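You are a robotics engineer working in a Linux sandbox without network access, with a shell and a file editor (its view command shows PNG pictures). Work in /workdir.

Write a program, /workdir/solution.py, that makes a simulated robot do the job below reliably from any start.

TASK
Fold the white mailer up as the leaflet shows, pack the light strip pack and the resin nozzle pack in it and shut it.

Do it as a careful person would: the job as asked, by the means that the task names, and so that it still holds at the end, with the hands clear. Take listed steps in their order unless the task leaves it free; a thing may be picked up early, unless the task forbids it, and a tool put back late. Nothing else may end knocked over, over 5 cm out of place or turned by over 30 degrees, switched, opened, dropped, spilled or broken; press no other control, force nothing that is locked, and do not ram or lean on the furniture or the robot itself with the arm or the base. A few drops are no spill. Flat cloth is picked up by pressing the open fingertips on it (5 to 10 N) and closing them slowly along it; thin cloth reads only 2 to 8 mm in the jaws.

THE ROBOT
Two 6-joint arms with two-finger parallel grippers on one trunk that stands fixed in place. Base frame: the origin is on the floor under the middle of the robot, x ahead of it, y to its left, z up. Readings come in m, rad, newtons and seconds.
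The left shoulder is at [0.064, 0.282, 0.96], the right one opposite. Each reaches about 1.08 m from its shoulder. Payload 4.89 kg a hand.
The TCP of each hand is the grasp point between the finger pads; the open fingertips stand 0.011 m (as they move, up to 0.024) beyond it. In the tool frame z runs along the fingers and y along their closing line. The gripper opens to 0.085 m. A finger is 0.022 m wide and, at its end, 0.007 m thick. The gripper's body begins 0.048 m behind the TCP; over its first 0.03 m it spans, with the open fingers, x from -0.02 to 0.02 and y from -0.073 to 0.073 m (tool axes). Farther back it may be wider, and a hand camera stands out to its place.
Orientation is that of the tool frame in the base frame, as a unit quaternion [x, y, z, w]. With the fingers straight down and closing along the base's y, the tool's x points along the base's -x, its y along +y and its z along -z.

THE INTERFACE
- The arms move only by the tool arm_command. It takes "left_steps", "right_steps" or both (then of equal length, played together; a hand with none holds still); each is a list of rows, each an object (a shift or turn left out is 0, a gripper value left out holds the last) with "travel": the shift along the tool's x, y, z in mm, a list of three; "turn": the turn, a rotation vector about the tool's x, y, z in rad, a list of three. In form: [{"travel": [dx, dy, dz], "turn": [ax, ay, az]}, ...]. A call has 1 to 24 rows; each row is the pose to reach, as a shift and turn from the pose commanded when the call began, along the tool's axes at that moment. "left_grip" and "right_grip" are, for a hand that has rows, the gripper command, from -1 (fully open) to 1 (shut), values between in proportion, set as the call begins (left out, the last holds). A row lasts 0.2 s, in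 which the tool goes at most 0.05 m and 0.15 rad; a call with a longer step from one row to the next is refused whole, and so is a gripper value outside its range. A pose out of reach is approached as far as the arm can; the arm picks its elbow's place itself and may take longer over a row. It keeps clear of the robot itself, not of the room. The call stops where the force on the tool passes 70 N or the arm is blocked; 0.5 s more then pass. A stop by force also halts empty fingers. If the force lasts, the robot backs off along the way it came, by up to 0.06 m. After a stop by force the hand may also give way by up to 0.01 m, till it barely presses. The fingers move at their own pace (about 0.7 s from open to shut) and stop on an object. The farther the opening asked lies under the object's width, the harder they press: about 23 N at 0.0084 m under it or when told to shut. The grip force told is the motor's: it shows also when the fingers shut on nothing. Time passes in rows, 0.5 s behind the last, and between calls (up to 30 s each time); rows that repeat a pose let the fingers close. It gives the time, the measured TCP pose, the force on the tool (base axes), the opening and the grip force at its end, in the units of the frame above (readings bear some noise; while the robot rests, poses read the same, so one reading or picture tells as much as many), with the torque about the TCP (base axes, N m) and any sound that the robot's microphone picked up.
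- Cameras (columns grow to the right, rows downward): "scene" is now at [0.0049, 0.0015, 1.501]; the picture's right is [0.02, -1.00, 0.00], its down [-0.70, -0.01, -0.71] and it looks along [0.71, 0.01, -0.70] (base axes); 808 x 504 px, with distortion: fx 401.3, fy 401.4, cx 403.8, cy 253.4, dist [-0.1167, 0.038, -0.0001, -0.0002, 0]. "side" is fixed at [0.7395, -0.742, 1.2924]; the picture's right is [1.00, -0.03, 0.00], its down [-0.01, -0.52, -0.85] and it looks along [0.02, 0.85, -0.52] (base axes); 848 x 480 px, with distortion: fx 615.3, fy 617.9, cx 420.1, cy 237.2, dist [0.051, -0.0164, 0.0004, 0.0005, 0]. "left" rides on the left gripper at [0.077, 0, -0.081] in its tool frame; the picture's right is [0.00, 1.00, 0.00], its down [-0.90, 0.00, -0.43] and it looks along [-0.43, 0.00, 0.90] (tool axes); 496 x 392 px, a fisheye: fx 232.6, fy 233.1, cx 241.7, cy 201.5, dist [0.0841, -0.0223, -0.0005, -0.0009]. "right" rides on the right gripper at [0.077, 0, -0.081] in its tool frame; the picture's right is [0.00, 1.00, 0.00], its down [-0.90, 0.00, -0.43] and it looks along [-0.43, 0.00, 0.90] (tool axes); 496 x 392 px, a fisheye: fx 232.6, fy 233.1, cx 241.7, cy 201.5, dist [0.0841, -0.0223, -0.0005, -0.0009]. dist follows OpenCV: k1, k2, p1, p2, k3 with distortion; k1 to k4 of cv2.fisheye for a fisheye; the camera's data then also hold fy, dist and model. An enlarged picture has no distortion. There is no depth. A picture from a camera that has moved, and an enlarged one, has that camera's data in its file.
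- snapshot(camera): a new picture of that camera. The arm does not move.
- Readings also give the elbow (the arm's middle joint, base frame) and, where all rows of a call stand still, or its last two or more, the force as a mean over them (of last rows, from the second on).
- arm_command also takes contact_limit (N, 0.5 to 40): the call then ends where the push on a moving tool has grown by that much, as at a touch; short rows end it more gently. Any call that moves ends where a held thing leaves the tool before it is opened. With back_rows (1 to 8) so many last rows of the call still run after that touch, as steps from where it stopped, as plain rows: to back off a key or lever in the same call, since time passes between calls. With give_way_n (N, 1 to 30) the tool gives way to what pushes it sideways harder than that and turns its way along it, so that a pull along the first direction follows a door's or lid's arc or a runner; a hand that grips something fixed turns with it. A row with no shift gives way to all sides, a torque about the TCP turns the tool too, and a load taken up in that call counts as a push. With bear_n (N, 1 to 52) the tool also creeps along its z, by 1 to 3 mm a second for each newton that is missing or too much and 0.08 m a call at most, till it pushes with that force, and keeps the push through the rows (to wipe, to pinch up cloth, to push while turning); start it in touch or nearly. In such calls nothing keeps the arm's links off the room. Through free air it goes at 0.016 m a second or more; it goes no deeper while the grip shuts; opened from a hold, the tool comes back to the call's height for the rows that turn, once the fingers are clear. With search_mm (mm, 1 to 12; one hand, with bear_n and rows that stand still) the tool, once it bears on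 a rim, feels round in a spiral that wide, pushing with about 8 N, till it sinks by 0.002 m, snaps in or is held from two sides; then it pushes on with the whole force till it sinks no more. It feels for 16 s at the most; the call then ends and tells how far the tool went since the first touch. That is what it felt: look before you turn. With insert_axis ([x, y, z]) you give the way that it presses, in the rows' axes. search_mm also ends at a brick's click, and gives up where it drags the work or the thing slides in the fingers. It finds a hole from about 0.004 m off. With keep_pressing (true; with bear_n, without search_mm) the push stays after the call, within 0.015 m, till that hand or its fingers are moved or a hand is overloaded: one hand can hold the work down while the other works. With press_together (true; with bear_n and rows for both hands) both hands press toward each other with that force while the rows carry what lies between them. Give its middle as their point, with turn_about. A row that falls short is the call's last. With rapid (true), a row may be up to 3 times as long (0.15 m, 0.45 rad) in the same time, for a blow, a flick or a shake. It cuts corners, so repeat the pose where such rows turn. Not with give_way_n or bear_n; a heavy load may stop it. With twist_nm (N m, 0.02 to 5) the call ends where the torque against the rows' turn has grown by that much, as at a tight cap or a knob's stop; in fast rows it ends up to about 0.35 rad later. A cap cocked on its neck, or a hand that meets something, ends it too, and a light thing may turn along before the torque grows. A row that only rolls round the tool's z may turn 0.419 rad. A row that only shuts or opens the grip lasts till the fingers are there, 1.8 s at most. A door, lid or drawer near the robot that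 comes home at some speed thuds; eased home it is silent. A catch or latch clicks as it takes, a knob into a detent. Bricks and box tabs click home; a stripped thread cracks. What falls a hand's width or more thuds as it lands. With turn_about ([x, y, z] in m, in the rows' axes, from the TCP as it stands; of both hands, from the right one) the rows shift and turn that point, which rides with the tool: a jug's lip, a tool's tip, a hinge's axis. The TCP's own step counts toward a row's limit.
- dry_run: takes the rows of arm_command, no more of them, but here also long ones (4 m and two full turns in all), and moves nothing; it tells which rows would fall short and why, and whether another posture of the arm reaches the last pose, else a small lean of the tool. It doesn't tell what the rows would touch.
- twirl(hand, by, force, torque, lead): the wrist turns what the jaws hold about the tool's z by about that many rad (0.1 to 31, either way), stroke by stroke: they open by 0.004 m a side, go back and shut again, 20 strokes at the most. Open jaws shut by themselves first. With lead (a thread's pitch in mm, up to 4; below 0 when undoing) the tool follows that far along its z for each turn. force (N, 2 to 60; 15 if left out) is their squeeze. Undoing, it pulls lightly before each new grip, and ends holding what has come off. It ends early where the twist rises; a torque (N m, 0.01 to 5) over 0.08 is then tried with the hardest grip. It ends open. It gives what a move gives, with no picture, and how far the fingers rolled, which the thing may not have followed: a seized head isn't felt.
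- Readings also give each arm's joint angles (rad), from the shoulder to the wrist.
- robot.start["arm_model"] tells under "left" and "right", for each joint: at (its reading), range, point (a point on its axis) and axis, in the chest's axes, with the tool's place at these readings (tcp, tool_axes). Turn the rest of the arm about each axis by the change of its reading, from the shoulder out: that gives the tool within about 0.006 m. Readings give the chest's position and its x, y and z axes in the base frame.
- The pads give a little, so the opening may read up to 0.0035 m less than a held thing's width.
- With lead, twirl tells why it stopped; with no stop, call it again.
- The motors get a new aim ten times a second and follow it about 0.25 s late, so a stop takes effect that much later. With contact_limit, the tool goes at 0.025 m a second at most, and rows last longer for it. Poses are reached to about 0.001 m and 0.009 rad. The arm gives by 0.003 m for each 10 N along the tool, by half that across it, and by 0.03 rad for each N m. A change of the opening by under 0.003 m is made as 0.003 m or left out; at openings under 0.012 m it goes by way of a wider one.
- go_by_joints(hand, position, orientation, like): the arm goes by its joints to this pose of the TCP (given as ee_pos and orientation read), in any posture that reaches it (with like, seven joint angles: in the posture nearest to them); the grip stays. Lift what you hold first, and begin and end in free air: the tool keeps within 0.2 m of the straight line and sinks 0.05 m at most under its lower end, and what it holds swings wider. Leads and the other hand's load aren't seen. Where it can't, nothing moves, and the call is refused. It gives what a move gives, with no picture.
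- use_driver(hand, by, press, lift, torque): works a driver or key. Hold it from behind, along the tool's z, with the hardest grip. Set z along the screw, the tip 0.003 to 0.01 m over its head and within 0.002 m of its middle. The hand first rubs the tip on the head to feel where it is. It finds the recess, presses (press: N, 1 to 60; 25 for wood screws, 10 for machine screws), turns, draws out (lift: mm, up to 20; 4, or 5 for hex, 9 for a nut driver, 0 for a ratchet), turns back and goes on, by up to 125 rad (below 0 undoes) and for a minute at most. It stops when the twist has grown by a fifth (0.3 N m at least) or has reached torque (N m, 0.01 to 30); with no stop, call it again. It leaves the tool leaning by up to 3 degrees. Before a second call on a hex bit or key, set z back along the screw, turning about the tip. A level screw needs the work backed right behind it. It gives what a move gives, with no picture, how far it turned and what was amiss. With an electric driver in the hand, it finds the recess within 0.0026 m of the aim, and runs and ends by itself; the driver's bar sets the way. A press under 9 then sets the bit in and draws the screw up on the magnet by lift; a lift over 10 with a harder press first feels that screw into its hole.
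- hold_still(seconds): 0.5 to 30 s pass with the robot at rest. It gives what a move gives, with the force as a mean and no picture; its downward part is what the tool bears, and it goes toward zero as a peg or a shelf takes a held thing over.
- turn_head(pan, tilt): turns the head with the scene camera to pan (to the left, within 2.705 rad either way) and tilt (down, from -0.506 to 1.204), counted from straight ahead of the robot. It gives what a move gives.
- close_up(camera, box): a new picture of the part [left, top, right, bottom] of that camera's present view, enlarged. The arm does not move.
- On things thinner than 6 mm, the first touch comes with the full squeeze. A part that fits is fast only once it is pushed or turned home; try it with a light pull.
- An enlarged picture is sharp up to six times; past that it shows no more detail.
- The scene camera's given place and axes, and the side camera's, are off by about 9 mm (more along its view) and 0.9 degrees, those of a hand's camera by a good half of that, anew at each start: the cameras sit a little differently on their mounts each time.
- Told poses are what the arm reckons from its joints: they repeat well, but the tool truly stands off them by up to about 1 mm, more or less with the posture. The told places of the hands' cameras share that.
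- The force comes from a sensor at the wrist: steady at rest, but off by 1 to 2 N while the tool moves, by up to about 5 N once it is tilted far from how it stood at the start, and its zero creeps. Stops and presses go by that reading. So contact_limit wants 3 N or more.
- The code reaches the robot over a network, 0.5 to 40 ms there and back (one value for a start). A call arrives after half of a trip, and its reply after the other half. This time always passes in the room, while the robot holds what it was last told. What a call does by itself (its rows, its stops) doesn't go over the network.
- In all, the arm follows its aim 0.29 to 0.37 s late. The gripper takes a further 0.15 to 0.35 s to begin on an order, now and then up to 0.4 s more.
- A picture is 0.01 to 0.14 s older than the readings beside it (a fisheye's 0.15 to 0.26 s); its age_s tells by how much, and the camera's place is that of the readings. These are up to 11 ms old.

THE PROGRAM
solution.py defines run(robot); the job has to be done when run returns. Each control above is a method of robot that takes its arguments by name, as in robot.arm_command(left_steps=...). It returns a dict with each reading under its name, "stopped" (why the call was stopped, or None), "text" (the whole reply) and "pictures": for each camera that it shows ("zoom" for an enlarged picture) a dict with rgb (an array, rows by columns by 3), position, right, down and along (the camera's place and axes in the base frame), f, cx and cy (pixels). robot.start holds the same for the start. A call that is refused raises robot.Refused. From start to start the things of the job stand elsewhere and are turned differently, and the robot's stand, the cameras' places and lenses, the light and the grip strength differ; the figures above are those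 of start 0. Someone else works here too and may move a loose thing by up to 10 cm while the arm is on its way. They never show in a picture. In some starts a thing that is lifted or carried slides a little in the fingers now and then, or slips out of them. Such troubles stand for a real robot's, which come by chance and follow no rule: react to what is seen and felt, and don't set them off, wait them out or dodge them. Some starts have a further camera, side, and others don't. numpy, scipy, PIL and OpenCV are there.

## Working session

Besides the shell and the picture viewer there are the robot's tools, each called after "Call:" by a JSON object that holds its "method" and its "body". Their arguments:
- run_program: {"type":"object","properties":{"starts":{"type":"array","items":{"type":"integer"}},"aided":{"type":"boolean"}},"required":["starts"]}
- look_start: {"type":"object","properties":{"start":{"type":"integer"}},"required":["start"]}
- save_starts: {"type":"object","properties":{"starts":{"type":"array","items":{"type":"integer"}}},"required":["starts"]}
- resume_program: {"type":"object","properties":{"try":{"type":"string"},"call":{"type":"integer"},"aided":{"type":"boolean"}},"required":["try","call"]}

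Start 0 reads:
time_s: 0.0
left_ee_pos: [0.6843, 0.3066, 1.0524]
left_orientation: [-0.001, 1.0, -0.002, -0.001]
left_ft_force: [0.0, 0.0, 0.0]
left_ft_torque: [0.0, 0.0, 0.0]
left_grip_width: 0.0852
left_grip_force: 0.1
left_joint angles: [-0.035, 0.323, 0.0, 1.424, 1.744, 1.567, -0.033]
left_elbow: [0.1951, 0.418, 1.363]
right_ee_pos: [0.6585, -0.358, 0.9795]
right_orientation: [0.0, 1.0, 0.0, -0.001]
right_ft_force: [0.0, 0.0, 0.0]
right_ft_torque: [0.0, 0.0, 0.0]
right_grip_width: 0.0852
right_grip_force: 0.0
right_joint angles: [-0.12, 0.293, 0.0, 1.656, 1.95, 1.571, -0.12]
right_elbow: [0.1832, -0.4281, 1.3671]
chest position: [0.0, -0.0001, 0.96]
chest axes: [[1.0, 0.0, 0.0], [0.0, 1.0, 0.0], [0.0, 0.0, 1.0]]
head pan, tilt: [0.017, 0.775]
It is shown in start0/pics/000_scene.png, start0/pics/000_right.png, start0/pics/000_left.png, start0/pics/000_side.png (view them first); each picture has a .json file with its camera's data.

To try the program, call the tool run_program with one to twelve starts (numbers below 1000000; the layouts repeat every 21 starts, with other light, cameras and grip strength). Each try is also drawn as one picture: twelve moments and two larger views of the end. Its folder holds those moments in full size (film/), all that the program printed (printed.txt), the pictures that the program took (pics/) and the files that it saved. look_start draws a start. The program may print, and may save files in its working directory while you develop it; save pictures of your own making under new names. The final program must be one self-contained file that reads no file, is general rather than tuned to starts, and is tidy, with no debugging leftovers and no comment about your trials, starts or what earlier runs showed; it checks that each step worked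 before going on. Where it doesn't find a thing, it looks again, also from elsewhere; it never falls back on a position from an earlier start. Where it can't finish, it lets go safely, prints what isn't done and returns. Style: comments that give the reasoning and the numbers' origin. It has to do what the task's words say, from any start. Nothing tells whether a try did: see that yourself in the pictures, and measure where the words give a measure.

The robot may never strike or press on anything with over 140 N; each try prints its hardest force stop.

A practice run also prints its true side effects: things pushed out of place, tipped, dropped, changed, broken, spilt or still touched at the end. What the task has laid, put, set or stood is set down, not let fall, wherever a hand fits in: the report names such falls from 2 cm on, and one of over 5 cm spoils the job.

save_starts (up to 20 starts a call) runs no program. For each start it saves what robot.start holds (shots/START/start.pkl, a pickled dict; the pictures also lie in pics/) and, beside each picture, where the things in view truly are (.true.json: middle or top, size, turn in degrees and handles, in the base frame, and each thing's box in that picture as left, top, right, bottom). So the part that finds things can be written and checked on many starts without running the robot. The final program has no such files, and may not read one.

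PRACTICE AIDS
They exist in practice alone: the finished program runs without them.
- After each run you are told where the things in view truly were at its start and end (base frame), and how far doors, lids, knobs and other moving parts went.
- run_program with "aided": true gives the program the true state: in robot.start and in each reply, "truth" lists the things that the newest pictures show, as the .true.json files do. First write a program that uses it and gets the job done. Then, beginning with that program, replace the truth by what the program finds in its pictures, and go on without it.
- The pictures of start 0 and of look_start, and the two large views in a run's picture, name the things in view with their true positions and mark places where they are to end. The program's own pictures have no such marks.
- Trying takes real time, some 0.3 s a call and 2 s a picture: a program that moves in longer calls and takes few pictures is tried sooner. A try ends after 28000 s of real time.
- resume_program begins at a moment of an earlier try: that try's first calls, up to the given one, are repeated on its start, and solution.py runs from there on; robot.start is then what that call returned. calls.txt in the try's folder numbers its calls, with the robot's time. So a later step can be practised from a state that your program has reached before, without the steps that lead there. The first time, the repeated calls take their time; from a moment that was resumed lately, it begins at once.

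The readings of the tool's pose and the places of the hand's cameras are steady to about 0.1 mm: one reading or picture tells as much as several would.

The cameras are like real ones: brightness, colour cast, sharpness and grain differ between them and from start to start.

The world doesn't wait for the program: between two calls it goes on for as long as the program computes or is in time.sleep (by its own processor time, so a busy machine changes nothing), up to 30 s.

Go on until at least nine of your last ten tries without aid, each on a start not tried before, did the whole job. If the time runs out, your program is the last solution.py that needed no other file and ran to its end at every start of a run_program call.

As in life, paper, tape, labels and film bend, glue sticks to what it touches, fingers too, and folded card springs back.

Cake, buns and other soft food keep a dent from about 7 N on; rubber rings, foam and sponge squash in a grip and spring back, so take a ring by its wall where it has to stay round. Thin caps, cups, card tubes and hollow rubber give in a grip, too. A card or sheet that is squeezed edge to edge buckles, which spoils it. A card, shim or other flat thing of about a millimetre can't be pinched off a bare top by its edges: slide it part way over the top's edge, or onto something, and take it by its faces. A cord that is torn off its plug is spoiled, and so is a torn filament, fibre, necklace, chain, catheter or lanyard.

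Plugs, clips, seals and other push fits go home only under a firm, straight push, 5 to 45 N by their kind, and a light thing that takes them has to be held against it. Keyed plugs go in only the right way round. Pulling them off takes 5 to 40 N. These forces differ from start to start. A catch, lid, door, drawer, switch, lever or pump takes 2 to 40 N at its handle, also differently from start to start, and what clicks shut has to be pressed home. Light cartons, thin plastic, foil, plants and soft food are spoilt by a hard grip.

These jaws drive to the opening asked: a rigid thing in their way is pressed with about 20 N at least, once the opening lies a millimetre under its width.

```bash
cd /workdir && ls -laR . | head -60 && nproc && free -g && python3 -V && pip list 2>/dev/null
```

```text
.:
total 16
drwxr-xr-x  4 agent agent 4096 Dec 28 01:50 .
drwxr-xr-x 22 root  root  4096 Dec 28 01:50 ..
drwxr-xr-x  2 agent agent 4096 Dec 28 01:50 pics
drwxr-xr-x  3 agent agent 4096 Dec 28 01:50 start0

./pics:
total 8
drwxr-xr-x 2 agent agent 4096 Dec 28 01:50 .
drwxr-xr-x 4 agent agent 4096 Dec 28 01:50 ..

./start0:
total 12
drwxr-xr-x 3 agent agent 4096 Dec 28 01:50 .
drwxr-xr-x 4 agent agent 4096 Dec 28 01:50 ..
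drwxr-xr-x 2 agent agent 4096 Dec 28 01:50 pics

./start0/pics:
total 1756
drwxr-xr-x 2 agent agent   4096 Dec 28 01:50 .
drwxr-xr-x 3 agent agent   4096 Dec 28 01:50 ..
-rw-r--r-- 1 agent agent    274 Jan  1  1970 000_left.json
-rw-r--r-- 1 agent agent 301258 Jan  1  1970 000_left.png
-rw-r--r-- 1 agent agent    271 Jan  1  1970 000_right.json
-rw-r--r-- 1 agent agent 262865 Jan  1  1970 000_right.png
-rw-r--r-- 1 agent agent    276 Jan  1  1970 000_scene.json
-rw-r--r-- 1 agent agent 641419 Jan  1  1970 000_scene.png
-rw-r--r-- 1 agent agent    274 Jan  1  1970 000_side.json
-rw-r--r-- 1 agent agent 561049 Jan  1  1970 000_side.png
2
               total        used        free      shared  buff/cache   available
Mem:               3           0           3           0           0           3
Swap:              0           0           0
Python 3.13.15
```

View /workdir/start0/pics/000_scene.png

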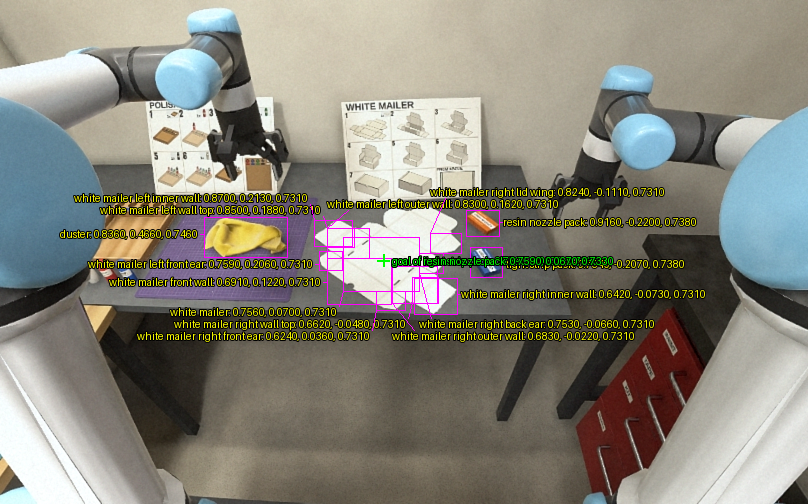

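View /workdir/start0/pics/000_side.png

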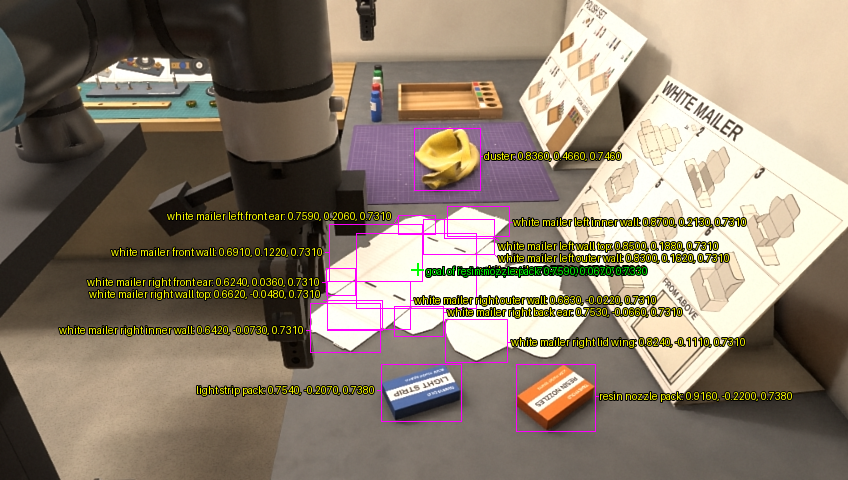

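View /workdir/start0/pics/000_left.png

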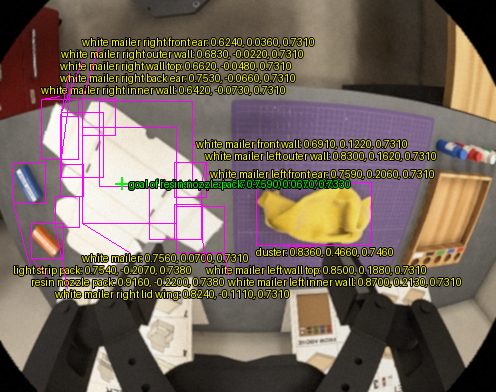

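View /workdir/start0/pics/000_right.png

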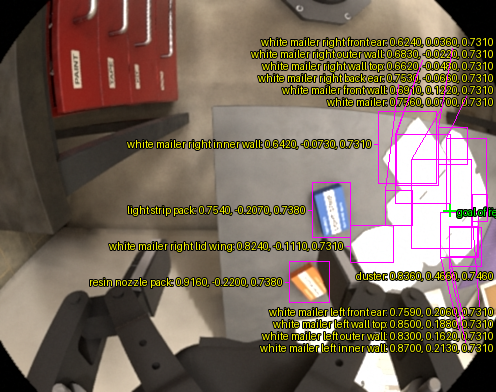

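```bash
cd /workdir && cat start0/pics/*.json; cat > solution.py <<'EOF'
import pickle
def run(robot):
    s = robot.start
    for k,v in s.items():
        if k!='pictures': print(k, v)
    for k,v in s['pictures'].items():
        print(k, {a:(b if a!='rgb' else b.shape) for a,b in v.items()})
    r = robot.close_up(camera='scene', box=[335,90,490,205])
    print(r['text'])
    print({k:{a:(b if a!='rgb' else b.shape) for a,b in v.items()} for k,v in r['pictures'].items()})
    r = robot.close_up(camera='scene', box=[338,95,415,150])
    r = robot.close_up(camera='scene', box=[408,95,485,150])
    r = robot.close_up(camera='scene', box=[338,135,415,200])
    r = robot.close_up(camera='scene', box=[408,135,485,200])
    r = robot.close_up(camera='scene', box=[305,195,510,325])
    r = robot.close_up(camera='side', box=[300,190,620,440])
    r = robot.close_up(camera='side', box=[570,70,848,410])
EOF
```

```text
{"position": [0.6075, 0.3066, 1.1344], "right": [-0.0017, 1.0, -0.0035], "down": [0.9039, 0.003, 0.4278], "along": [0.4278, -0.0025, -0.9039], "f": 232.6, "cx": 241.7, "cy": 201.5, "fy": 233.1, "dist": [0.0841, -0.0223, -0.0005, -0.0009], "model": "fisheye", "age_s": 0.247}{"position": [0.5817, -0.3583, 1.061], "right": [0.0005, 1.0, -0.0009], "down": [0.9038, -0.0, 0.4279], "along": [0.4279, -0.001, -0.9038], "f": 232.6, "cx": 241.7, "cy": 201.5, "fy": 233.1, "dist": [0.0841, -0.0223, -0.0005, -0.0009], "model": "fisheye", "age_s": 0.172}{"position": [0.0049, 0.0015, 1.501], "right": [0.0167, -0.9999, 0.0], "down": [-0.6995, -0.0117, -0.7145], "along": [0.7144, 0.0119, -0.6996], "f": 401.3, "cx": 403.8, "cy": 253.4, "fy": 401.4, "dist": [-0.1167, 0.038, -0.0001, -0.0002, 0], "model": "radial", "age_s": 0.039}{"position": [0.7395, -0.742, 1.2924], "right": [0.9996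, -0.0288, 0.0], "down": [-0.015, -0.5226, -0.8524], "along": [0.0245, 0.8521, -0.5228], "f": 615.3, "cx": 420.1, "cy": 237.2, "fy": 617.9, "dist": [0.051, -0.0164, 0.0004, 0.0005, 0], "model": "radial", "age_s": 0.058}
```

Call:
{"method": "run_program", "body": {"starts": [0], "aided": true}}

```text
start 0: the program ran to its end; ended at 0 s after 8 calls; force stops 0; side effects: none; picture: runs/001_start0/film.png
truly, at the start (base frame, m): white mailer middle [0.756, 0.07, 0.731], turned -129.0 degrees; light strip pack middle [0.754, -0.207, 0.738], turned -160.0 degrees; white mailer inside top [0.759, 0.067, 0.733], turned -129.0 degrees; resin nozzle pack middle [0.916, -0.22, 0.738], turned -143.0 degrees; white mailer left front ear middle [0.759, 0.206, 0.731], turned to -0.0 degrees (shut 90.0, open 0.0); white mailer front wall middle [0.691, 0.122, 0.731], turned to 0.0 degrees (shut 90.0, open 0.0); white mailer right inner wall middle [0.642, -0.073, 0.731], turned to 0.0 degrees (shut 90.0, open 0.0); duster middle [0.836, 0.466, 0.746], its own corners [[0.791, 0.57, 0.733], [0.886, 0.51, 0.733], [0.779, 0.372, 0.733], [0.861, 0.462, 0.747]], 27% lying open; white mailer left wall top middle [0.85, 0.188, 0.731], turned to 0.0 degrees (shut 90.0, open 0.0); white mailer left outer wall middle [0.83, 0.162, 0.731], turned to -0.0 degrees (shut 90.0, open 0.0); white mailer left inner wall middle [0.87, 0.213, 0.731], turned to 0.0 degrees (shut 90.0, open 0.0); white mailer right lid wing middle [0.824, -0.111, 0.731], turned to 0.0 degrees (shut 90.0, open 0.0); white mailer right back ear middle [0.753, -0.066, 0.731], turned to 0.0 degrees (shut 90.0, open 0.0); white mailer right wall top middle [0.662, -0.048, 0.731], turned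 to 0.0 degrees (shut 90.0, open 0.0); white mailer right outer wall middle [0.683, -0.022, 0.731], turned to -0.0 degrees (shut 90.0, open 0.0); white mailer right front ear middle [0.624, 0.036, 0.731], turned to -0.0 degrees (shut 90.0, open 0.0)
truly, at the end (base frame, m): white mailer middle [0.756, 0.07, 0.731], turned -129.0 degrees; light strip pack middle [0.754, -0.207, 0.738], turned -160.0 degrees; white mailer inside top [0.759, 0.067, 0.733], turned -129.0 degrees; resin nozzle pack middle [0.916, -0.22, 0.738], turned -143.0 degrees; white mailer left front ear middle [0.759, 0.206, 0.731], turned to -0.0 degrees (shut 90.0, open 0.0); white mailer front wall middle [0.691, 0.122, 0.731], turned to 0.0 degrees (shut 90.0, open 0.0); white mailer right inner wall middle [0.642, -0.073, 0.731], turned to 0.0 degrees (shut 90.0, open 0.0); duster middle [0.836, 0.466, 0.746], its own corners [[0.791, 0.57, 0.733], [0.886, 0.51, 0.733], [0.779, 0.372, 0.733], [0.861, 0.462, 0.747]], 27% lying open; white mailer left wall top middle [0.85, 0.188, 0.731], turned to 0.0 degrees (shut 90.0, open 0.0); white mailer left outer wall middle [0.83, 0.162, 0.731], turned to -0.0 degrees (shut 90.0, open 0.0); white mailer left inner wall middle [0.87, 0.213, 0.731], turned to 0.0 degrees (shut 90.0, open 0.0); white mailer right lid wing middle [0.824, -0.111, 0.731], turned to 0.0 degrees (shut 90.0, open 0.0); white mailer right back ear middle [0.753, -0.066, 0.731], turned to 0.0 degrees (shut 90.0, open 0.0); white mailer right wall top middle [0.662, -0.048, 0.731], turned to 0.0 degrees (shut 90.0, open 0.0); white mailer right outer wall middle [0.683, -0.022, 0.731], turned to -0.0 degrees (shut 90.0, open 0.0); white mailer right front ear middle [0.624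, 0.036, 0.731], turned to -0.0 degrees (shut 90.0, open 0.0)
truly, parts that move: white mailer left front ear turns from 90 (shut) to 0 (open) degrees: -0 at the start, -0 to -0 on the way, -0 at the end; white mailer front wall turns from 90 (shut) to 0 (open) degrees: 0 at the start, 0 to 0 on the way, 0 at the end; white mailer right inner wall turns from 90 (shut) to 0 (open) degrees: 0 at the start, 0 to 0 on the way, 0 at the end; white mailer left wall top turns from 90 (shut) to 0 (open) degrees: 0 at the start, 0 to 0 on the way, 0 at the end; white mailer left outer wall turns from 90 (shut) to 0 (open) degrees: -0 at the start, -0 to -0 on the way, -0 at the end; white mailer left inner wall turns from 90 (shut) to 0 (open) degrees: 0 at the start, 0 to 0 on the way, 0 at the end; white mailer right lid wing turns from 90 (shut) to 0 (open) degrees: 0 at the start, 0 to 0 on the way, 0 at the end; white mailer right back ear turns from 90 (shut) to 0 (open) degrees: 0 at the start, 0 to 0 on the way, 0 at the end
.12095, 0.29339, 0.0, 1.65667, 1.94883, 1.57149, -0.1206], 'range': [[-2.96706, 2.96706], [-1.65806, 1.95477], [0.0, 0.0], [0.03491, 2.86234], [-1.15192, 4.76475], [-2.96706, 2.96706], [-3.05433, 3.05433]], 'point': [[0.06, -0.42, 0.0], [0.0766, -0.283, 0.0], [0.0766, -0.283, 0.0], [0.1828, -0.4279, 0.4068], [0.5443, -0.4718, 0.2617], [0.5597, -0.3457, 0.2617], [0.6588, -0.3579, 0.1616]], 'axis': [[0.0, 0.0, 1.0], [0.1206, 0.9927, 0.0], [0.0, 0.0, 0.0], [0.1206, 0.9927, 0.0], [-0.1206, -0.9927, 0.0], [-0.9927, 0.1206, 0.0012], [-0.0013, -0.0006, -1.0]], 'slides': [False, False, False, False, False, False, False], 'tcp': [0.6586, -0.3579, 0.0195], 'tool_axes': [[-1.0, 0.0004, 0.0013], [0.0004, 1.0, -0.0006], [-0.0013, -0.0006, -1.0]]}}
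scene {'position': array([4.900e-03, 1.500e-03, 1.501e+00]), 'right': array([ 0.0167, -0.9999,  0.    ]), 'down': array([-0.6995, -0.0117, -0.7145]), 'along': array([ 0.7144,  0.0119, -0.6996]), 'f': 401.3, 'cx': 403.8, 'cy': 253.4, 'fy': 401.4, 'dist': array([-1.167e-01,  3.800e-02, -1.000e-04, -2.000e-04,  0.000e+00]), 'model': 'radial', 'age_s': 0.039, 'rgb': (504, 808, 3)}
right {'position': array([ 0.5817, -0.3583,  1.061 ]), 'right': array([ 5.e-04,  1.e+00, -9.e-04]), 'down': array([ 0.9038, -0.    ,  0.4279]), 'along': array([ 0.4279, -0.001 , -0.9038]), 'f': 232.6, 'cx': 241.7, 'cy': 201.5, 'fy': 233.1, 'dist': array([ 0.0841, -0.0223, -0.0005, -0.0009]), 'model': 'fisheye', 'age_s': 0.172, 'rgb': (392, 496, 3)}
left {'position': array([0.6075, 0.3066, 1.1344]), 'right': array([-0.0017,  1.    , -0.0035]), 'down': array([0.9039, 0.003 , 0.4278]), 'along': array([ 0.4278, -0.0025, -0.9039]), 'f': 232.6, 'cx': 241.7, 'cy': 201.5, 'fy': 233.1, 'dist': array([ 0.0841, -0.0223, -0.0005, -0.0009]), 'model': 'fisheye', 'age_s': 0.247, 'rgb': (392, 496, 3)}
side {'position': array([ 0.7395, -0.742 ,  1.2924]), 'right': array([ 0.9996, -0.0288,  0.    ]), 'down': array([-0.015 , -0.5226, -0.8524]), 'along': array([ 0.0245,  0.8521, -0.5228]), 'f': 615.3, 'cx': 420.1, 'cy': 237.2, 'fy': 617.9, 'dist': array([ 0.051 , -0.0164,  0.0004,  0.0005,  0.    ]), 'model': 'radial', 'age_s': 0.058, 'rgb': (480, 848, 3)}
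4.26 times; it has an f, cx and cy of its own
{'zoom': {'position': array([4.900e-03, 1.500e-03, 1.501e+00]), 'right': array([ 0.0167, -0.9999,  0.    ]), 'down': array([-0.6995, -0.0117, -0.7145]), 'along': array([ 0.7144,  0.0119, -0.6996]), 'f': 1710.9, 'cx': 365.5, 'cy': 713.3, 'age_s': 0.023, 'rgb': (507, 808, 3)}}
```

Call:
{"method": "save_starts", "body": {"starts": [0,1,2,3,4,5,6,7,8,9,10,11,12,13,14,15,16,17,18,19]}}

```text
shots/0: start.pkl, pics/000_scene.true.json, pics/000_right.true.json, pics/000_left.true.json, pics/000_side.true.json
shots/1: start.pkl, pics/000_scene.true.json, pics/000_right.true.json, pics/000_left.true.json, pics/000_side.true.json
shots/2: start.pkl, pics/000_scene.true.json, pics/000_right.true.json, pics/000_left.true.json, pics/000_side.true.json
shots/3: start.pkl, pics/000_scene.true.json, pics/000_right.true.json, pics/000_left.true.json, pics/000_side.true.json
shots/4: start.pkl, pics/000_scene.true.json, pics/000_right.true.json, pics/000_left.true.json, pics/000_side.true.json
shots/5: start.pkl, pics/000_scene.true.json, pics/000_right.true.json, pics/000_left.true.json, pics/000_side.true.json
shots/6: start.pkl, pics/000_scene.true.json, pics/000_right.true.json, pics/000_left.true.json, pics/000_side.true.json
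shots/7: start.pkl, pics/000_scene.true.json, pics/000_right.true.json, pics/000_left.true.json, pics/000_side.true.json
shots/8: start.pkl, pics/000_scene.true.json, pics/000_right.true.json, pics/000_left.true.json, pics/000_side.true.json
shots/9: start.pkl, pics/000_scene.true.json, pics/000_right.true.json, pics/000_left.true.json, pics/000_side.true.json
shots/10: start.pkl, pics/000_scene.true.json, pics/000_right.true.json, pics/000_left.true.json, pics/000_side.true.json
shots/11: start.pkl, pics/000_scene.true.json, pics/000_right.true.json, pics/000_left.true.json, pics/000_side.true.json
shots/12: start.pkl, pics/000_scene.true.json, pics/000_right.true.json, pics/000_left.true.json, pics/000_side.true.json
shots/13: start.pkl, pics/000_scene.true.json, pics/000_right.true.json, pics/000_left.true.json, pics/000_side.true.json
shots/14: start.pkl, pics/000_scene.true.json, pics/000_right.true.json, pics/000_left.true.json, pics/000_side.true.json
shots/15: start.pkl, pics/000_scene.true.json, pics/000_right.true.json, pics/000_left.true.json, pics/000_side.true.json
shots/16: start.pkl, pics/000_scene.true.json, pics/000_right.true.json, pics/000_left.true.json, pics/000_side.true.json
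shots/17: start.pkl, pics/000_scene.true.json, pics/000_right.true.json, pics/000_left.true.json, pics/000_side.true.json
shots/18: start.pkl, pics/000_scene.true.json, pics/000_right.true.json, pics/000_left.true.json, pics/000_side.true.json
shots/19: start.pkl, pics/000_scene.true.json, pics/000_right.true.json, pics/000_left.true.json, pics/000_side.true.json
```

```bash
cd /workdir && ls -R runs/001_start0 shots/0; cat runs/001_start0/printed.txt | head -c 9000; cat runs/001_start0/calls.txt
```

```text
runs/001_start0:
calls.txt
film
film.png
pics
printed.txt
solution.py

runs/001_start0/film:
00_0s.png
01_0s.png
02_0s.png
03_0s.png
04_0s.png
05_0s.png
06_0s.png
07_0s.png
08_0s.png
09_0s.png
10_0s.png
11_0s.png

runs/001_start0/pics:
000_left.json
000_left.png
000_right.json
000_right.png
000_scene.json
000_scene.png
000_side.json
000_side.png
001_zoom.json
001_zoom.png
002_zoom.json
002_zoom.png
003_zoom.json
003_zoom.png
004_zoom.json
004_zoom.png
005_zoom.json
005_zoom.png
006_zoom.json
006_zoom.png
007_zoom.json
007_zoom.png
008_zoom.json
008_zoom.png

shots/0:
pics
start.pkl

shots/0/pics:
000_left.json
000_left.png
000_left.true.json
000_right.json
000_right.png
000_right.true.json
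000_scene.json
000_scene.png
000_scene.true.json
000_side.json
000_side.png
000_side.true.json
stopped None
text time_s: 0.0
left_ee_pos: [0.6843, 0.3066, 1.0524]
left_orientation: [-0.001, 1.0, -0.002, -0.001]
left_ft_force: [0.0, 0.0, 0.0]
left_ft_torque: [0.0, 0.0, 0.0]
left_grip_width: 0.0852
left_grip_force: 0.1
left_joint angles: [-0.035, 0.323, 0.0, 1.424, 1.744, 1.567, -0.033]
left_elbow: [0.1951, 0.418, 1.363]
right_ee_pos: [0.6585, -0.358, 0.9795]
right_orientation: [0.0, 1.0, 0.0, -0.001]
right_ft_force: [0.0, 0.0, 0.0]
right_ft_torque: [0.0, 0.0, 0.0]
right_grip_width: 0.0852
right_grip_force: 0.0
right_joint angles: [-0.12, 0.293, 0.0, 1.656, 1.95, 1.571, -0.12]
right_elbow: [0.1832, -0.4281, 1.3671]
chest position: [0.0, -0.0001, 0.96]
chest axes: [[1.0, 0.0, 0.0], [0.0, 1.0, 0.0], [0.0, 0.0, 1.0]]
head pan, tilt: [0.017, 0.775]
time_s 0.0
left_ee_pos [0.6843, 0.3066, 1.0524]
left_orientation [-0.001, 1.0, -0.002, -0.001]
left_ft_force [0.0, 0.0, 0.0]
left_ft_torque [0.0, 0.0, 0.0]
left_grip_width 0.0852
left_grip_force 0.1
left_joint angles [-0.035, 0.323, 0.0, 1.424, 1.744, 1.567, -0.033]
left_elbow [0.1951, 0.418, 1.363]
right_ee_pos [0.6585, -0.358, 0.9795]
right_orientation [0.0, 1.0, 0.0, -0.001]
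right_ft_force [0.0, 0.0, 0.0]
right_ft_torque [0.0, 0.0, 0.0]
right_grip_width 0.0852
right_grip_force 0.0
right_joint angles [-0.12, 0.293, 0.0, 1.656, 1.95, 1.571, -0.12]
right_elbow [0.1832, -0.4281, 1.3671]
chest position [0.0, -0.0001, 0.96]
chest axes [[1.0, 0.0, 0.0], [0.0, 1.0, 0.0], [0.0, 0.0, 1.0]]
head pan, tilt [0.017, 0.775]
truth [{'name': 'white mailer', 'centre': [0.756, 0.07, 0.731], 'size': [0.176, 0.108, 0.003], 'yaw': -129.0, 'tilt': 0, 'foot_top_z': [0.73, 0.733]}, {'name': 'light strip pack', 'centre': [0.754, -0.207, 0.738], 'size': [0.084, 0.048, 0.017], 'yaw': -160.0, 'tilt': 0, 'foot_top_z': [0.73, 0.747]}, {'name': 'white mailer inside', 'top': [0.759, 0.067, 0.733], 'size': [0.132, 0.081], 'yaw': -129.0}, {'name': 'resin nozzle pack', 'centre': [0.916, -0.22, 0.738], 'size': [0.084, 0.048, 0.017], 'yaw': -143.0, 'tilt': 0, 'foot_top_z': [0.73, 0.747]}, {'name': 'white mailer left front ear', 'centre': [0.759, 0.206, 0.731], 'handles': [[0.774, 0.218, 0.731]], 'moves': 'turns', 'axis': [0.78, -0.62, 0.0], 'pivot': [0.743, 0.189, 0.731], 'now': -0.0, 'shut_open': [90.0, 0.0]}, {'name': 'white mailer front wall', 'centre': [0.691, 0.122, 0.731], 'moves': 'turns', 'axis': [0.62, 0.78, 0.0], 'pivot': [0.714, 0.104, 0.731], 'now': 0.0, 'shut_open': [90.0, 0.0]}, {'name': 'white mailer right inner wall', 'centre': [0.642, -0.073, 0.731], 'handles': [[0.629, -0.09, 0.731]], 'moves': 'turns', 'axis': [-0.78, 0.62, 0.0], 'pivot': [0.66, -0.051, 0.731], 'now': 0.0, 'shut_open': [90.0, 0.0]}, {'name': 'duster', 'centre': [0.836, 0.466, 0.746], 'corners': [[0.773, 0.348, 0.744], [0.84, 0.351, 0.754], [0.897, 0.544, 0.733], [0.791, 0.57, 0.733]], 'top_z': 0.786, 'own_corners': [[0.791, 0.57, 0.733], [0.886, 0.51, 0.733], [0.779, 0.372, 0.733], [0.861, 0.462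, 0.747]], 'lies_open': 0.27}, {'name': 'white mailer left wall top', 'centre': [0.85, 0.188, 0.731], 'moves': 'turns', 'axis': [0.78, -0.62, 0.0], 'pivot': [0.848, 0.185, 0.731], 'now': 0.0, 'shut_open': [90.0, 0.0]}, {'name': 'white mailer left outer wall', 'centre': [0.83, 0.162, 0.731], 'moves': 'turns', 'axis': [0.78, -0.62, 0.0], 'pivot': [0.811, 0.139, 0.731], 'now': -0.0, 'shut_open': [90.0, 0.0]}, {'name': 'white mailer left inner wall', 'centre': [0.87, 0.213, 0.731], 'handles': [[0.883, 0.23, 0.731]], 'moves': 'turns', 'axis': [0.78, -0.62, 0.0], 'pivot': [0.852, 0.19, 0.731], 'now': 0.0, 'shut_open': [90.0, 0.0]}, {'name': 'white mailer right lid wing', 'centre': [0.824, -0.111, 0.731], 'handles': [[0.82, -0.133, 0.731]], 'moves': 'turns', 'axis': [-0.78, 0.62, 0.0], 'pivot': [0.836, -0.092, 0.731], 'now': 0.0, 'shut_open': [90.0, 0.0]}, {'name': 'white mailer right back ear', 'centre': [0.753, -0.066, 0.731], 'handles': [[0.738, -0.078, 0.731]], 'moves': 'turns', 'axis': [-0.78, 0.62, 0.0], 'pivot': [0.769, -0.049, 0.731], 'now': 0.0, 'shut_open': [90.0, 0.0]}, {'name': 'white mailer right wall top', 'centre': [0.662, -0.048, 0.731], 'moves': 'turns', 'axis': [-0.78, 0.62, 0.0], 'pivot': [0.664, -0.045, 0.731], 'now': 0.0, 'shut_open': [90.0, 0.0]}, {'name': 'white mailer right outer wall', 'centre': [0.683, -0.022, 0.731], 'moves': 'turns', 'axis': [-0.78, 0.62, 0.0], 'pivot': [0.701, 0.001, 0.731], 'now': -0.0, 'shut_open': [90.0, 0.0]}, {'name': 'white mailer right front ear', 'centre': [0.624, 0.036, 0.731], 'handles': [[0.616, 0.019, 0.731]], 'moves': 'turns', 'axis': [-0.78, 0.62, 0.0], 'pivot': [0.637, 0.056, 0.731], 'now': -0.0, 'shut_open': [90.0, 0.0]}]
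arm_model {'left': {'at': [-0.03421, 0.32201, 0.0, 1.42384, 1.74411, 1.56765, -0.03264], 'range': [[-2.96706, 2.96706], [-1.65806, 1.95477], [0.0, 0.0], [0.03491, 2.86234], [-1.15192, 4.76475], [-2.96706, 2.96706], [-3.05433, 3.05433]], 'point': [[0.06, 0.42, 0.0], [0.0647, 0.2821, 0.0], [0.0647, 0.2821, 0.0], [0.1947, 0.4176, 0.4031], [0.5805, 0.4308, 0.3348], [0.5848, 0.3038, 0.3348], [0.6846, 0.3069, 0.2346]], 'axis': [[0.0, 0.0, -1.0], [-0.0341, 0.9994, 0.0], [0.0, 0.0, 0.0], [-0.0341, 0.9994, 0.0], [0.0341, -0.9994, 0.0], [0.9994, 0.0341, -0.0019], [0.0018, 0.0032, 1.0]], 'slides': [False, False, False, False, False, False, False], 'tcp': [0.6843, 0.3065, 0.0926], 'tool_axes': [[-1.0, -0.0015, 0.0018], [-0.0015, 1.0, -0.0032], [-0.0018, -0.0032, -1.0]]}, 'right': {'at': [-0.12095, 0.29339, 0.0, 1.65667, 1.94883, 1.57149, -0.1206], 'range': [[-2.96706, 2.96706], [-1.65806, 1.95477], [0.0, 0.0], [0.03491, 2.86234], [-1.15192, 4.76475], [-2.96706, 2.96706], [-3.05433, 3.05433]], 'point': [[0.06, -0.42, 0.0], [0.0766, -0.283, 0.0], [0.0766, -0.283, 0.0], [0.1828, -0.4279, 0.4068], [0.5443, -0.4718, 0.2617], [0.5597, -0.3457, 0.2617], [0.6588, -0.3579, 0.1616]], 'axis': [[0.0, 0.0, 1.0], [0.1206, 0.9927, 0.0], [0.0, 0.0, 0.0], [0.1206, 0.9927, 0.0], [-0.1206, -0.9927, 0.0], [-0.9927, 0.1206, 0.0012], [-0.0013, -0.0006, -1.0]], 'slides': [False, False, False, False, False, False, False], 'tcp': [0.6586, -0.3579, 0.0195], 'tool_axes': [[-1.0, 0.0004, 0.0013], [0.0004, 1.0, -0.0006], [-0.0013, -0.0006, -1.0]]}}
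scene {'position': array([4.900e-03, 1.500e-03, 1.501e+00]), 'right': array([ 0.0167, -0.9999,  0.    ]), 'down': array([-0.6995, -0.0117, -0.7145]), 'along': array([ 0.7144,  0.0119, -0.6996]), 'f': 401.3, 'cx': 403.8, 'cy': 253.4, 'fy': 401.4, 'dist': array([-1.167e-01,  3.800e-02, -1.000e-04, -2.000e-04,  0.000e+00]), 'model': 'radial', 'age_s': 0.039, 'rgb': (504, 808, 3)}
right {'position': array([ 0.5817, -0.3583,  1.061 ]), 'right': array([ 5.e-04,  1.e+00, -9.e-04]), 'down': array([ 0.9038, -0.    ,  0.4279]), 'along': array([ 0.4279, -0.001 , -0.9038]), 'f': 232.6, 'cx': 241.7, 'cy': 201.5, 'fy': 233.1, 'dist': array([ 0.0841, -0.0223, -0.0005, -0.0009]), 'model': 'fisheye', 'age_s': 0.172, 'rgb': (392, 496, 3)}
left {'position': array([0.6075, 0.3066, 1.1344]), 'right': array([-0.0017,  1.    , -0.0035]), 'down': array([0.9039, 0.003 , 0.4278]), 'along': array([ 0.4278, -0.0025, -0.9039]), 'f': 232.6, 'cx': 241.7, 'cy': 201.5, 'fy': 233.1, 'dist': array([ 0.0841, -0.0223, -0.0005, -0.0009]), 'model': 'fisheye', 'age_s': 0.247, 'rgb': (392, 496, 3)}
side {'position': array([ 0.7395, -0.742 ,  1.2924]), 'right': array([ 0.9996, -0.0288,  0.    ]), 'down': array([-0.015 , -0.5226, -0.8524]), 'along': array([ 0.0245,  0.8521, -0.5228]), 'f': 615.3, 'cx': 420.1, 'cy': 237.2, 'fy': 617.9, 'dist': array([ 0.051 , -0.0164,  0.0004,  0.0005,  0.    ]), 'model': 'radial', 'age_s': 0.058, 'rgb': (480, 848, 3)}
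4.26 times; it has an f, cx and cy of its own
{'zoom': {'position': array([4.900e-03, 1.500e-03, 1.501e+00]), 'right': array([ 0.0167, -0.9999,  0.    ]), 'down': array([-0.6995, -0.0117, -0.7145]), 'along': array([ 0.7144,  0.0119, -0.6996]), 'f': 1710.9, 'cx': 365.5, 'cy': 713.3, 'age_s': 0.023, 'rgb': (507, 808, 3)}}
1 0.1 s close_up
2 0.1 s close_up
3 0.1 s close_up
4 0.1 s close_up
5 0.1 s close_up
6 0.1 s close_up
7 0.2 s close_up
8 0.2 s close_up
```

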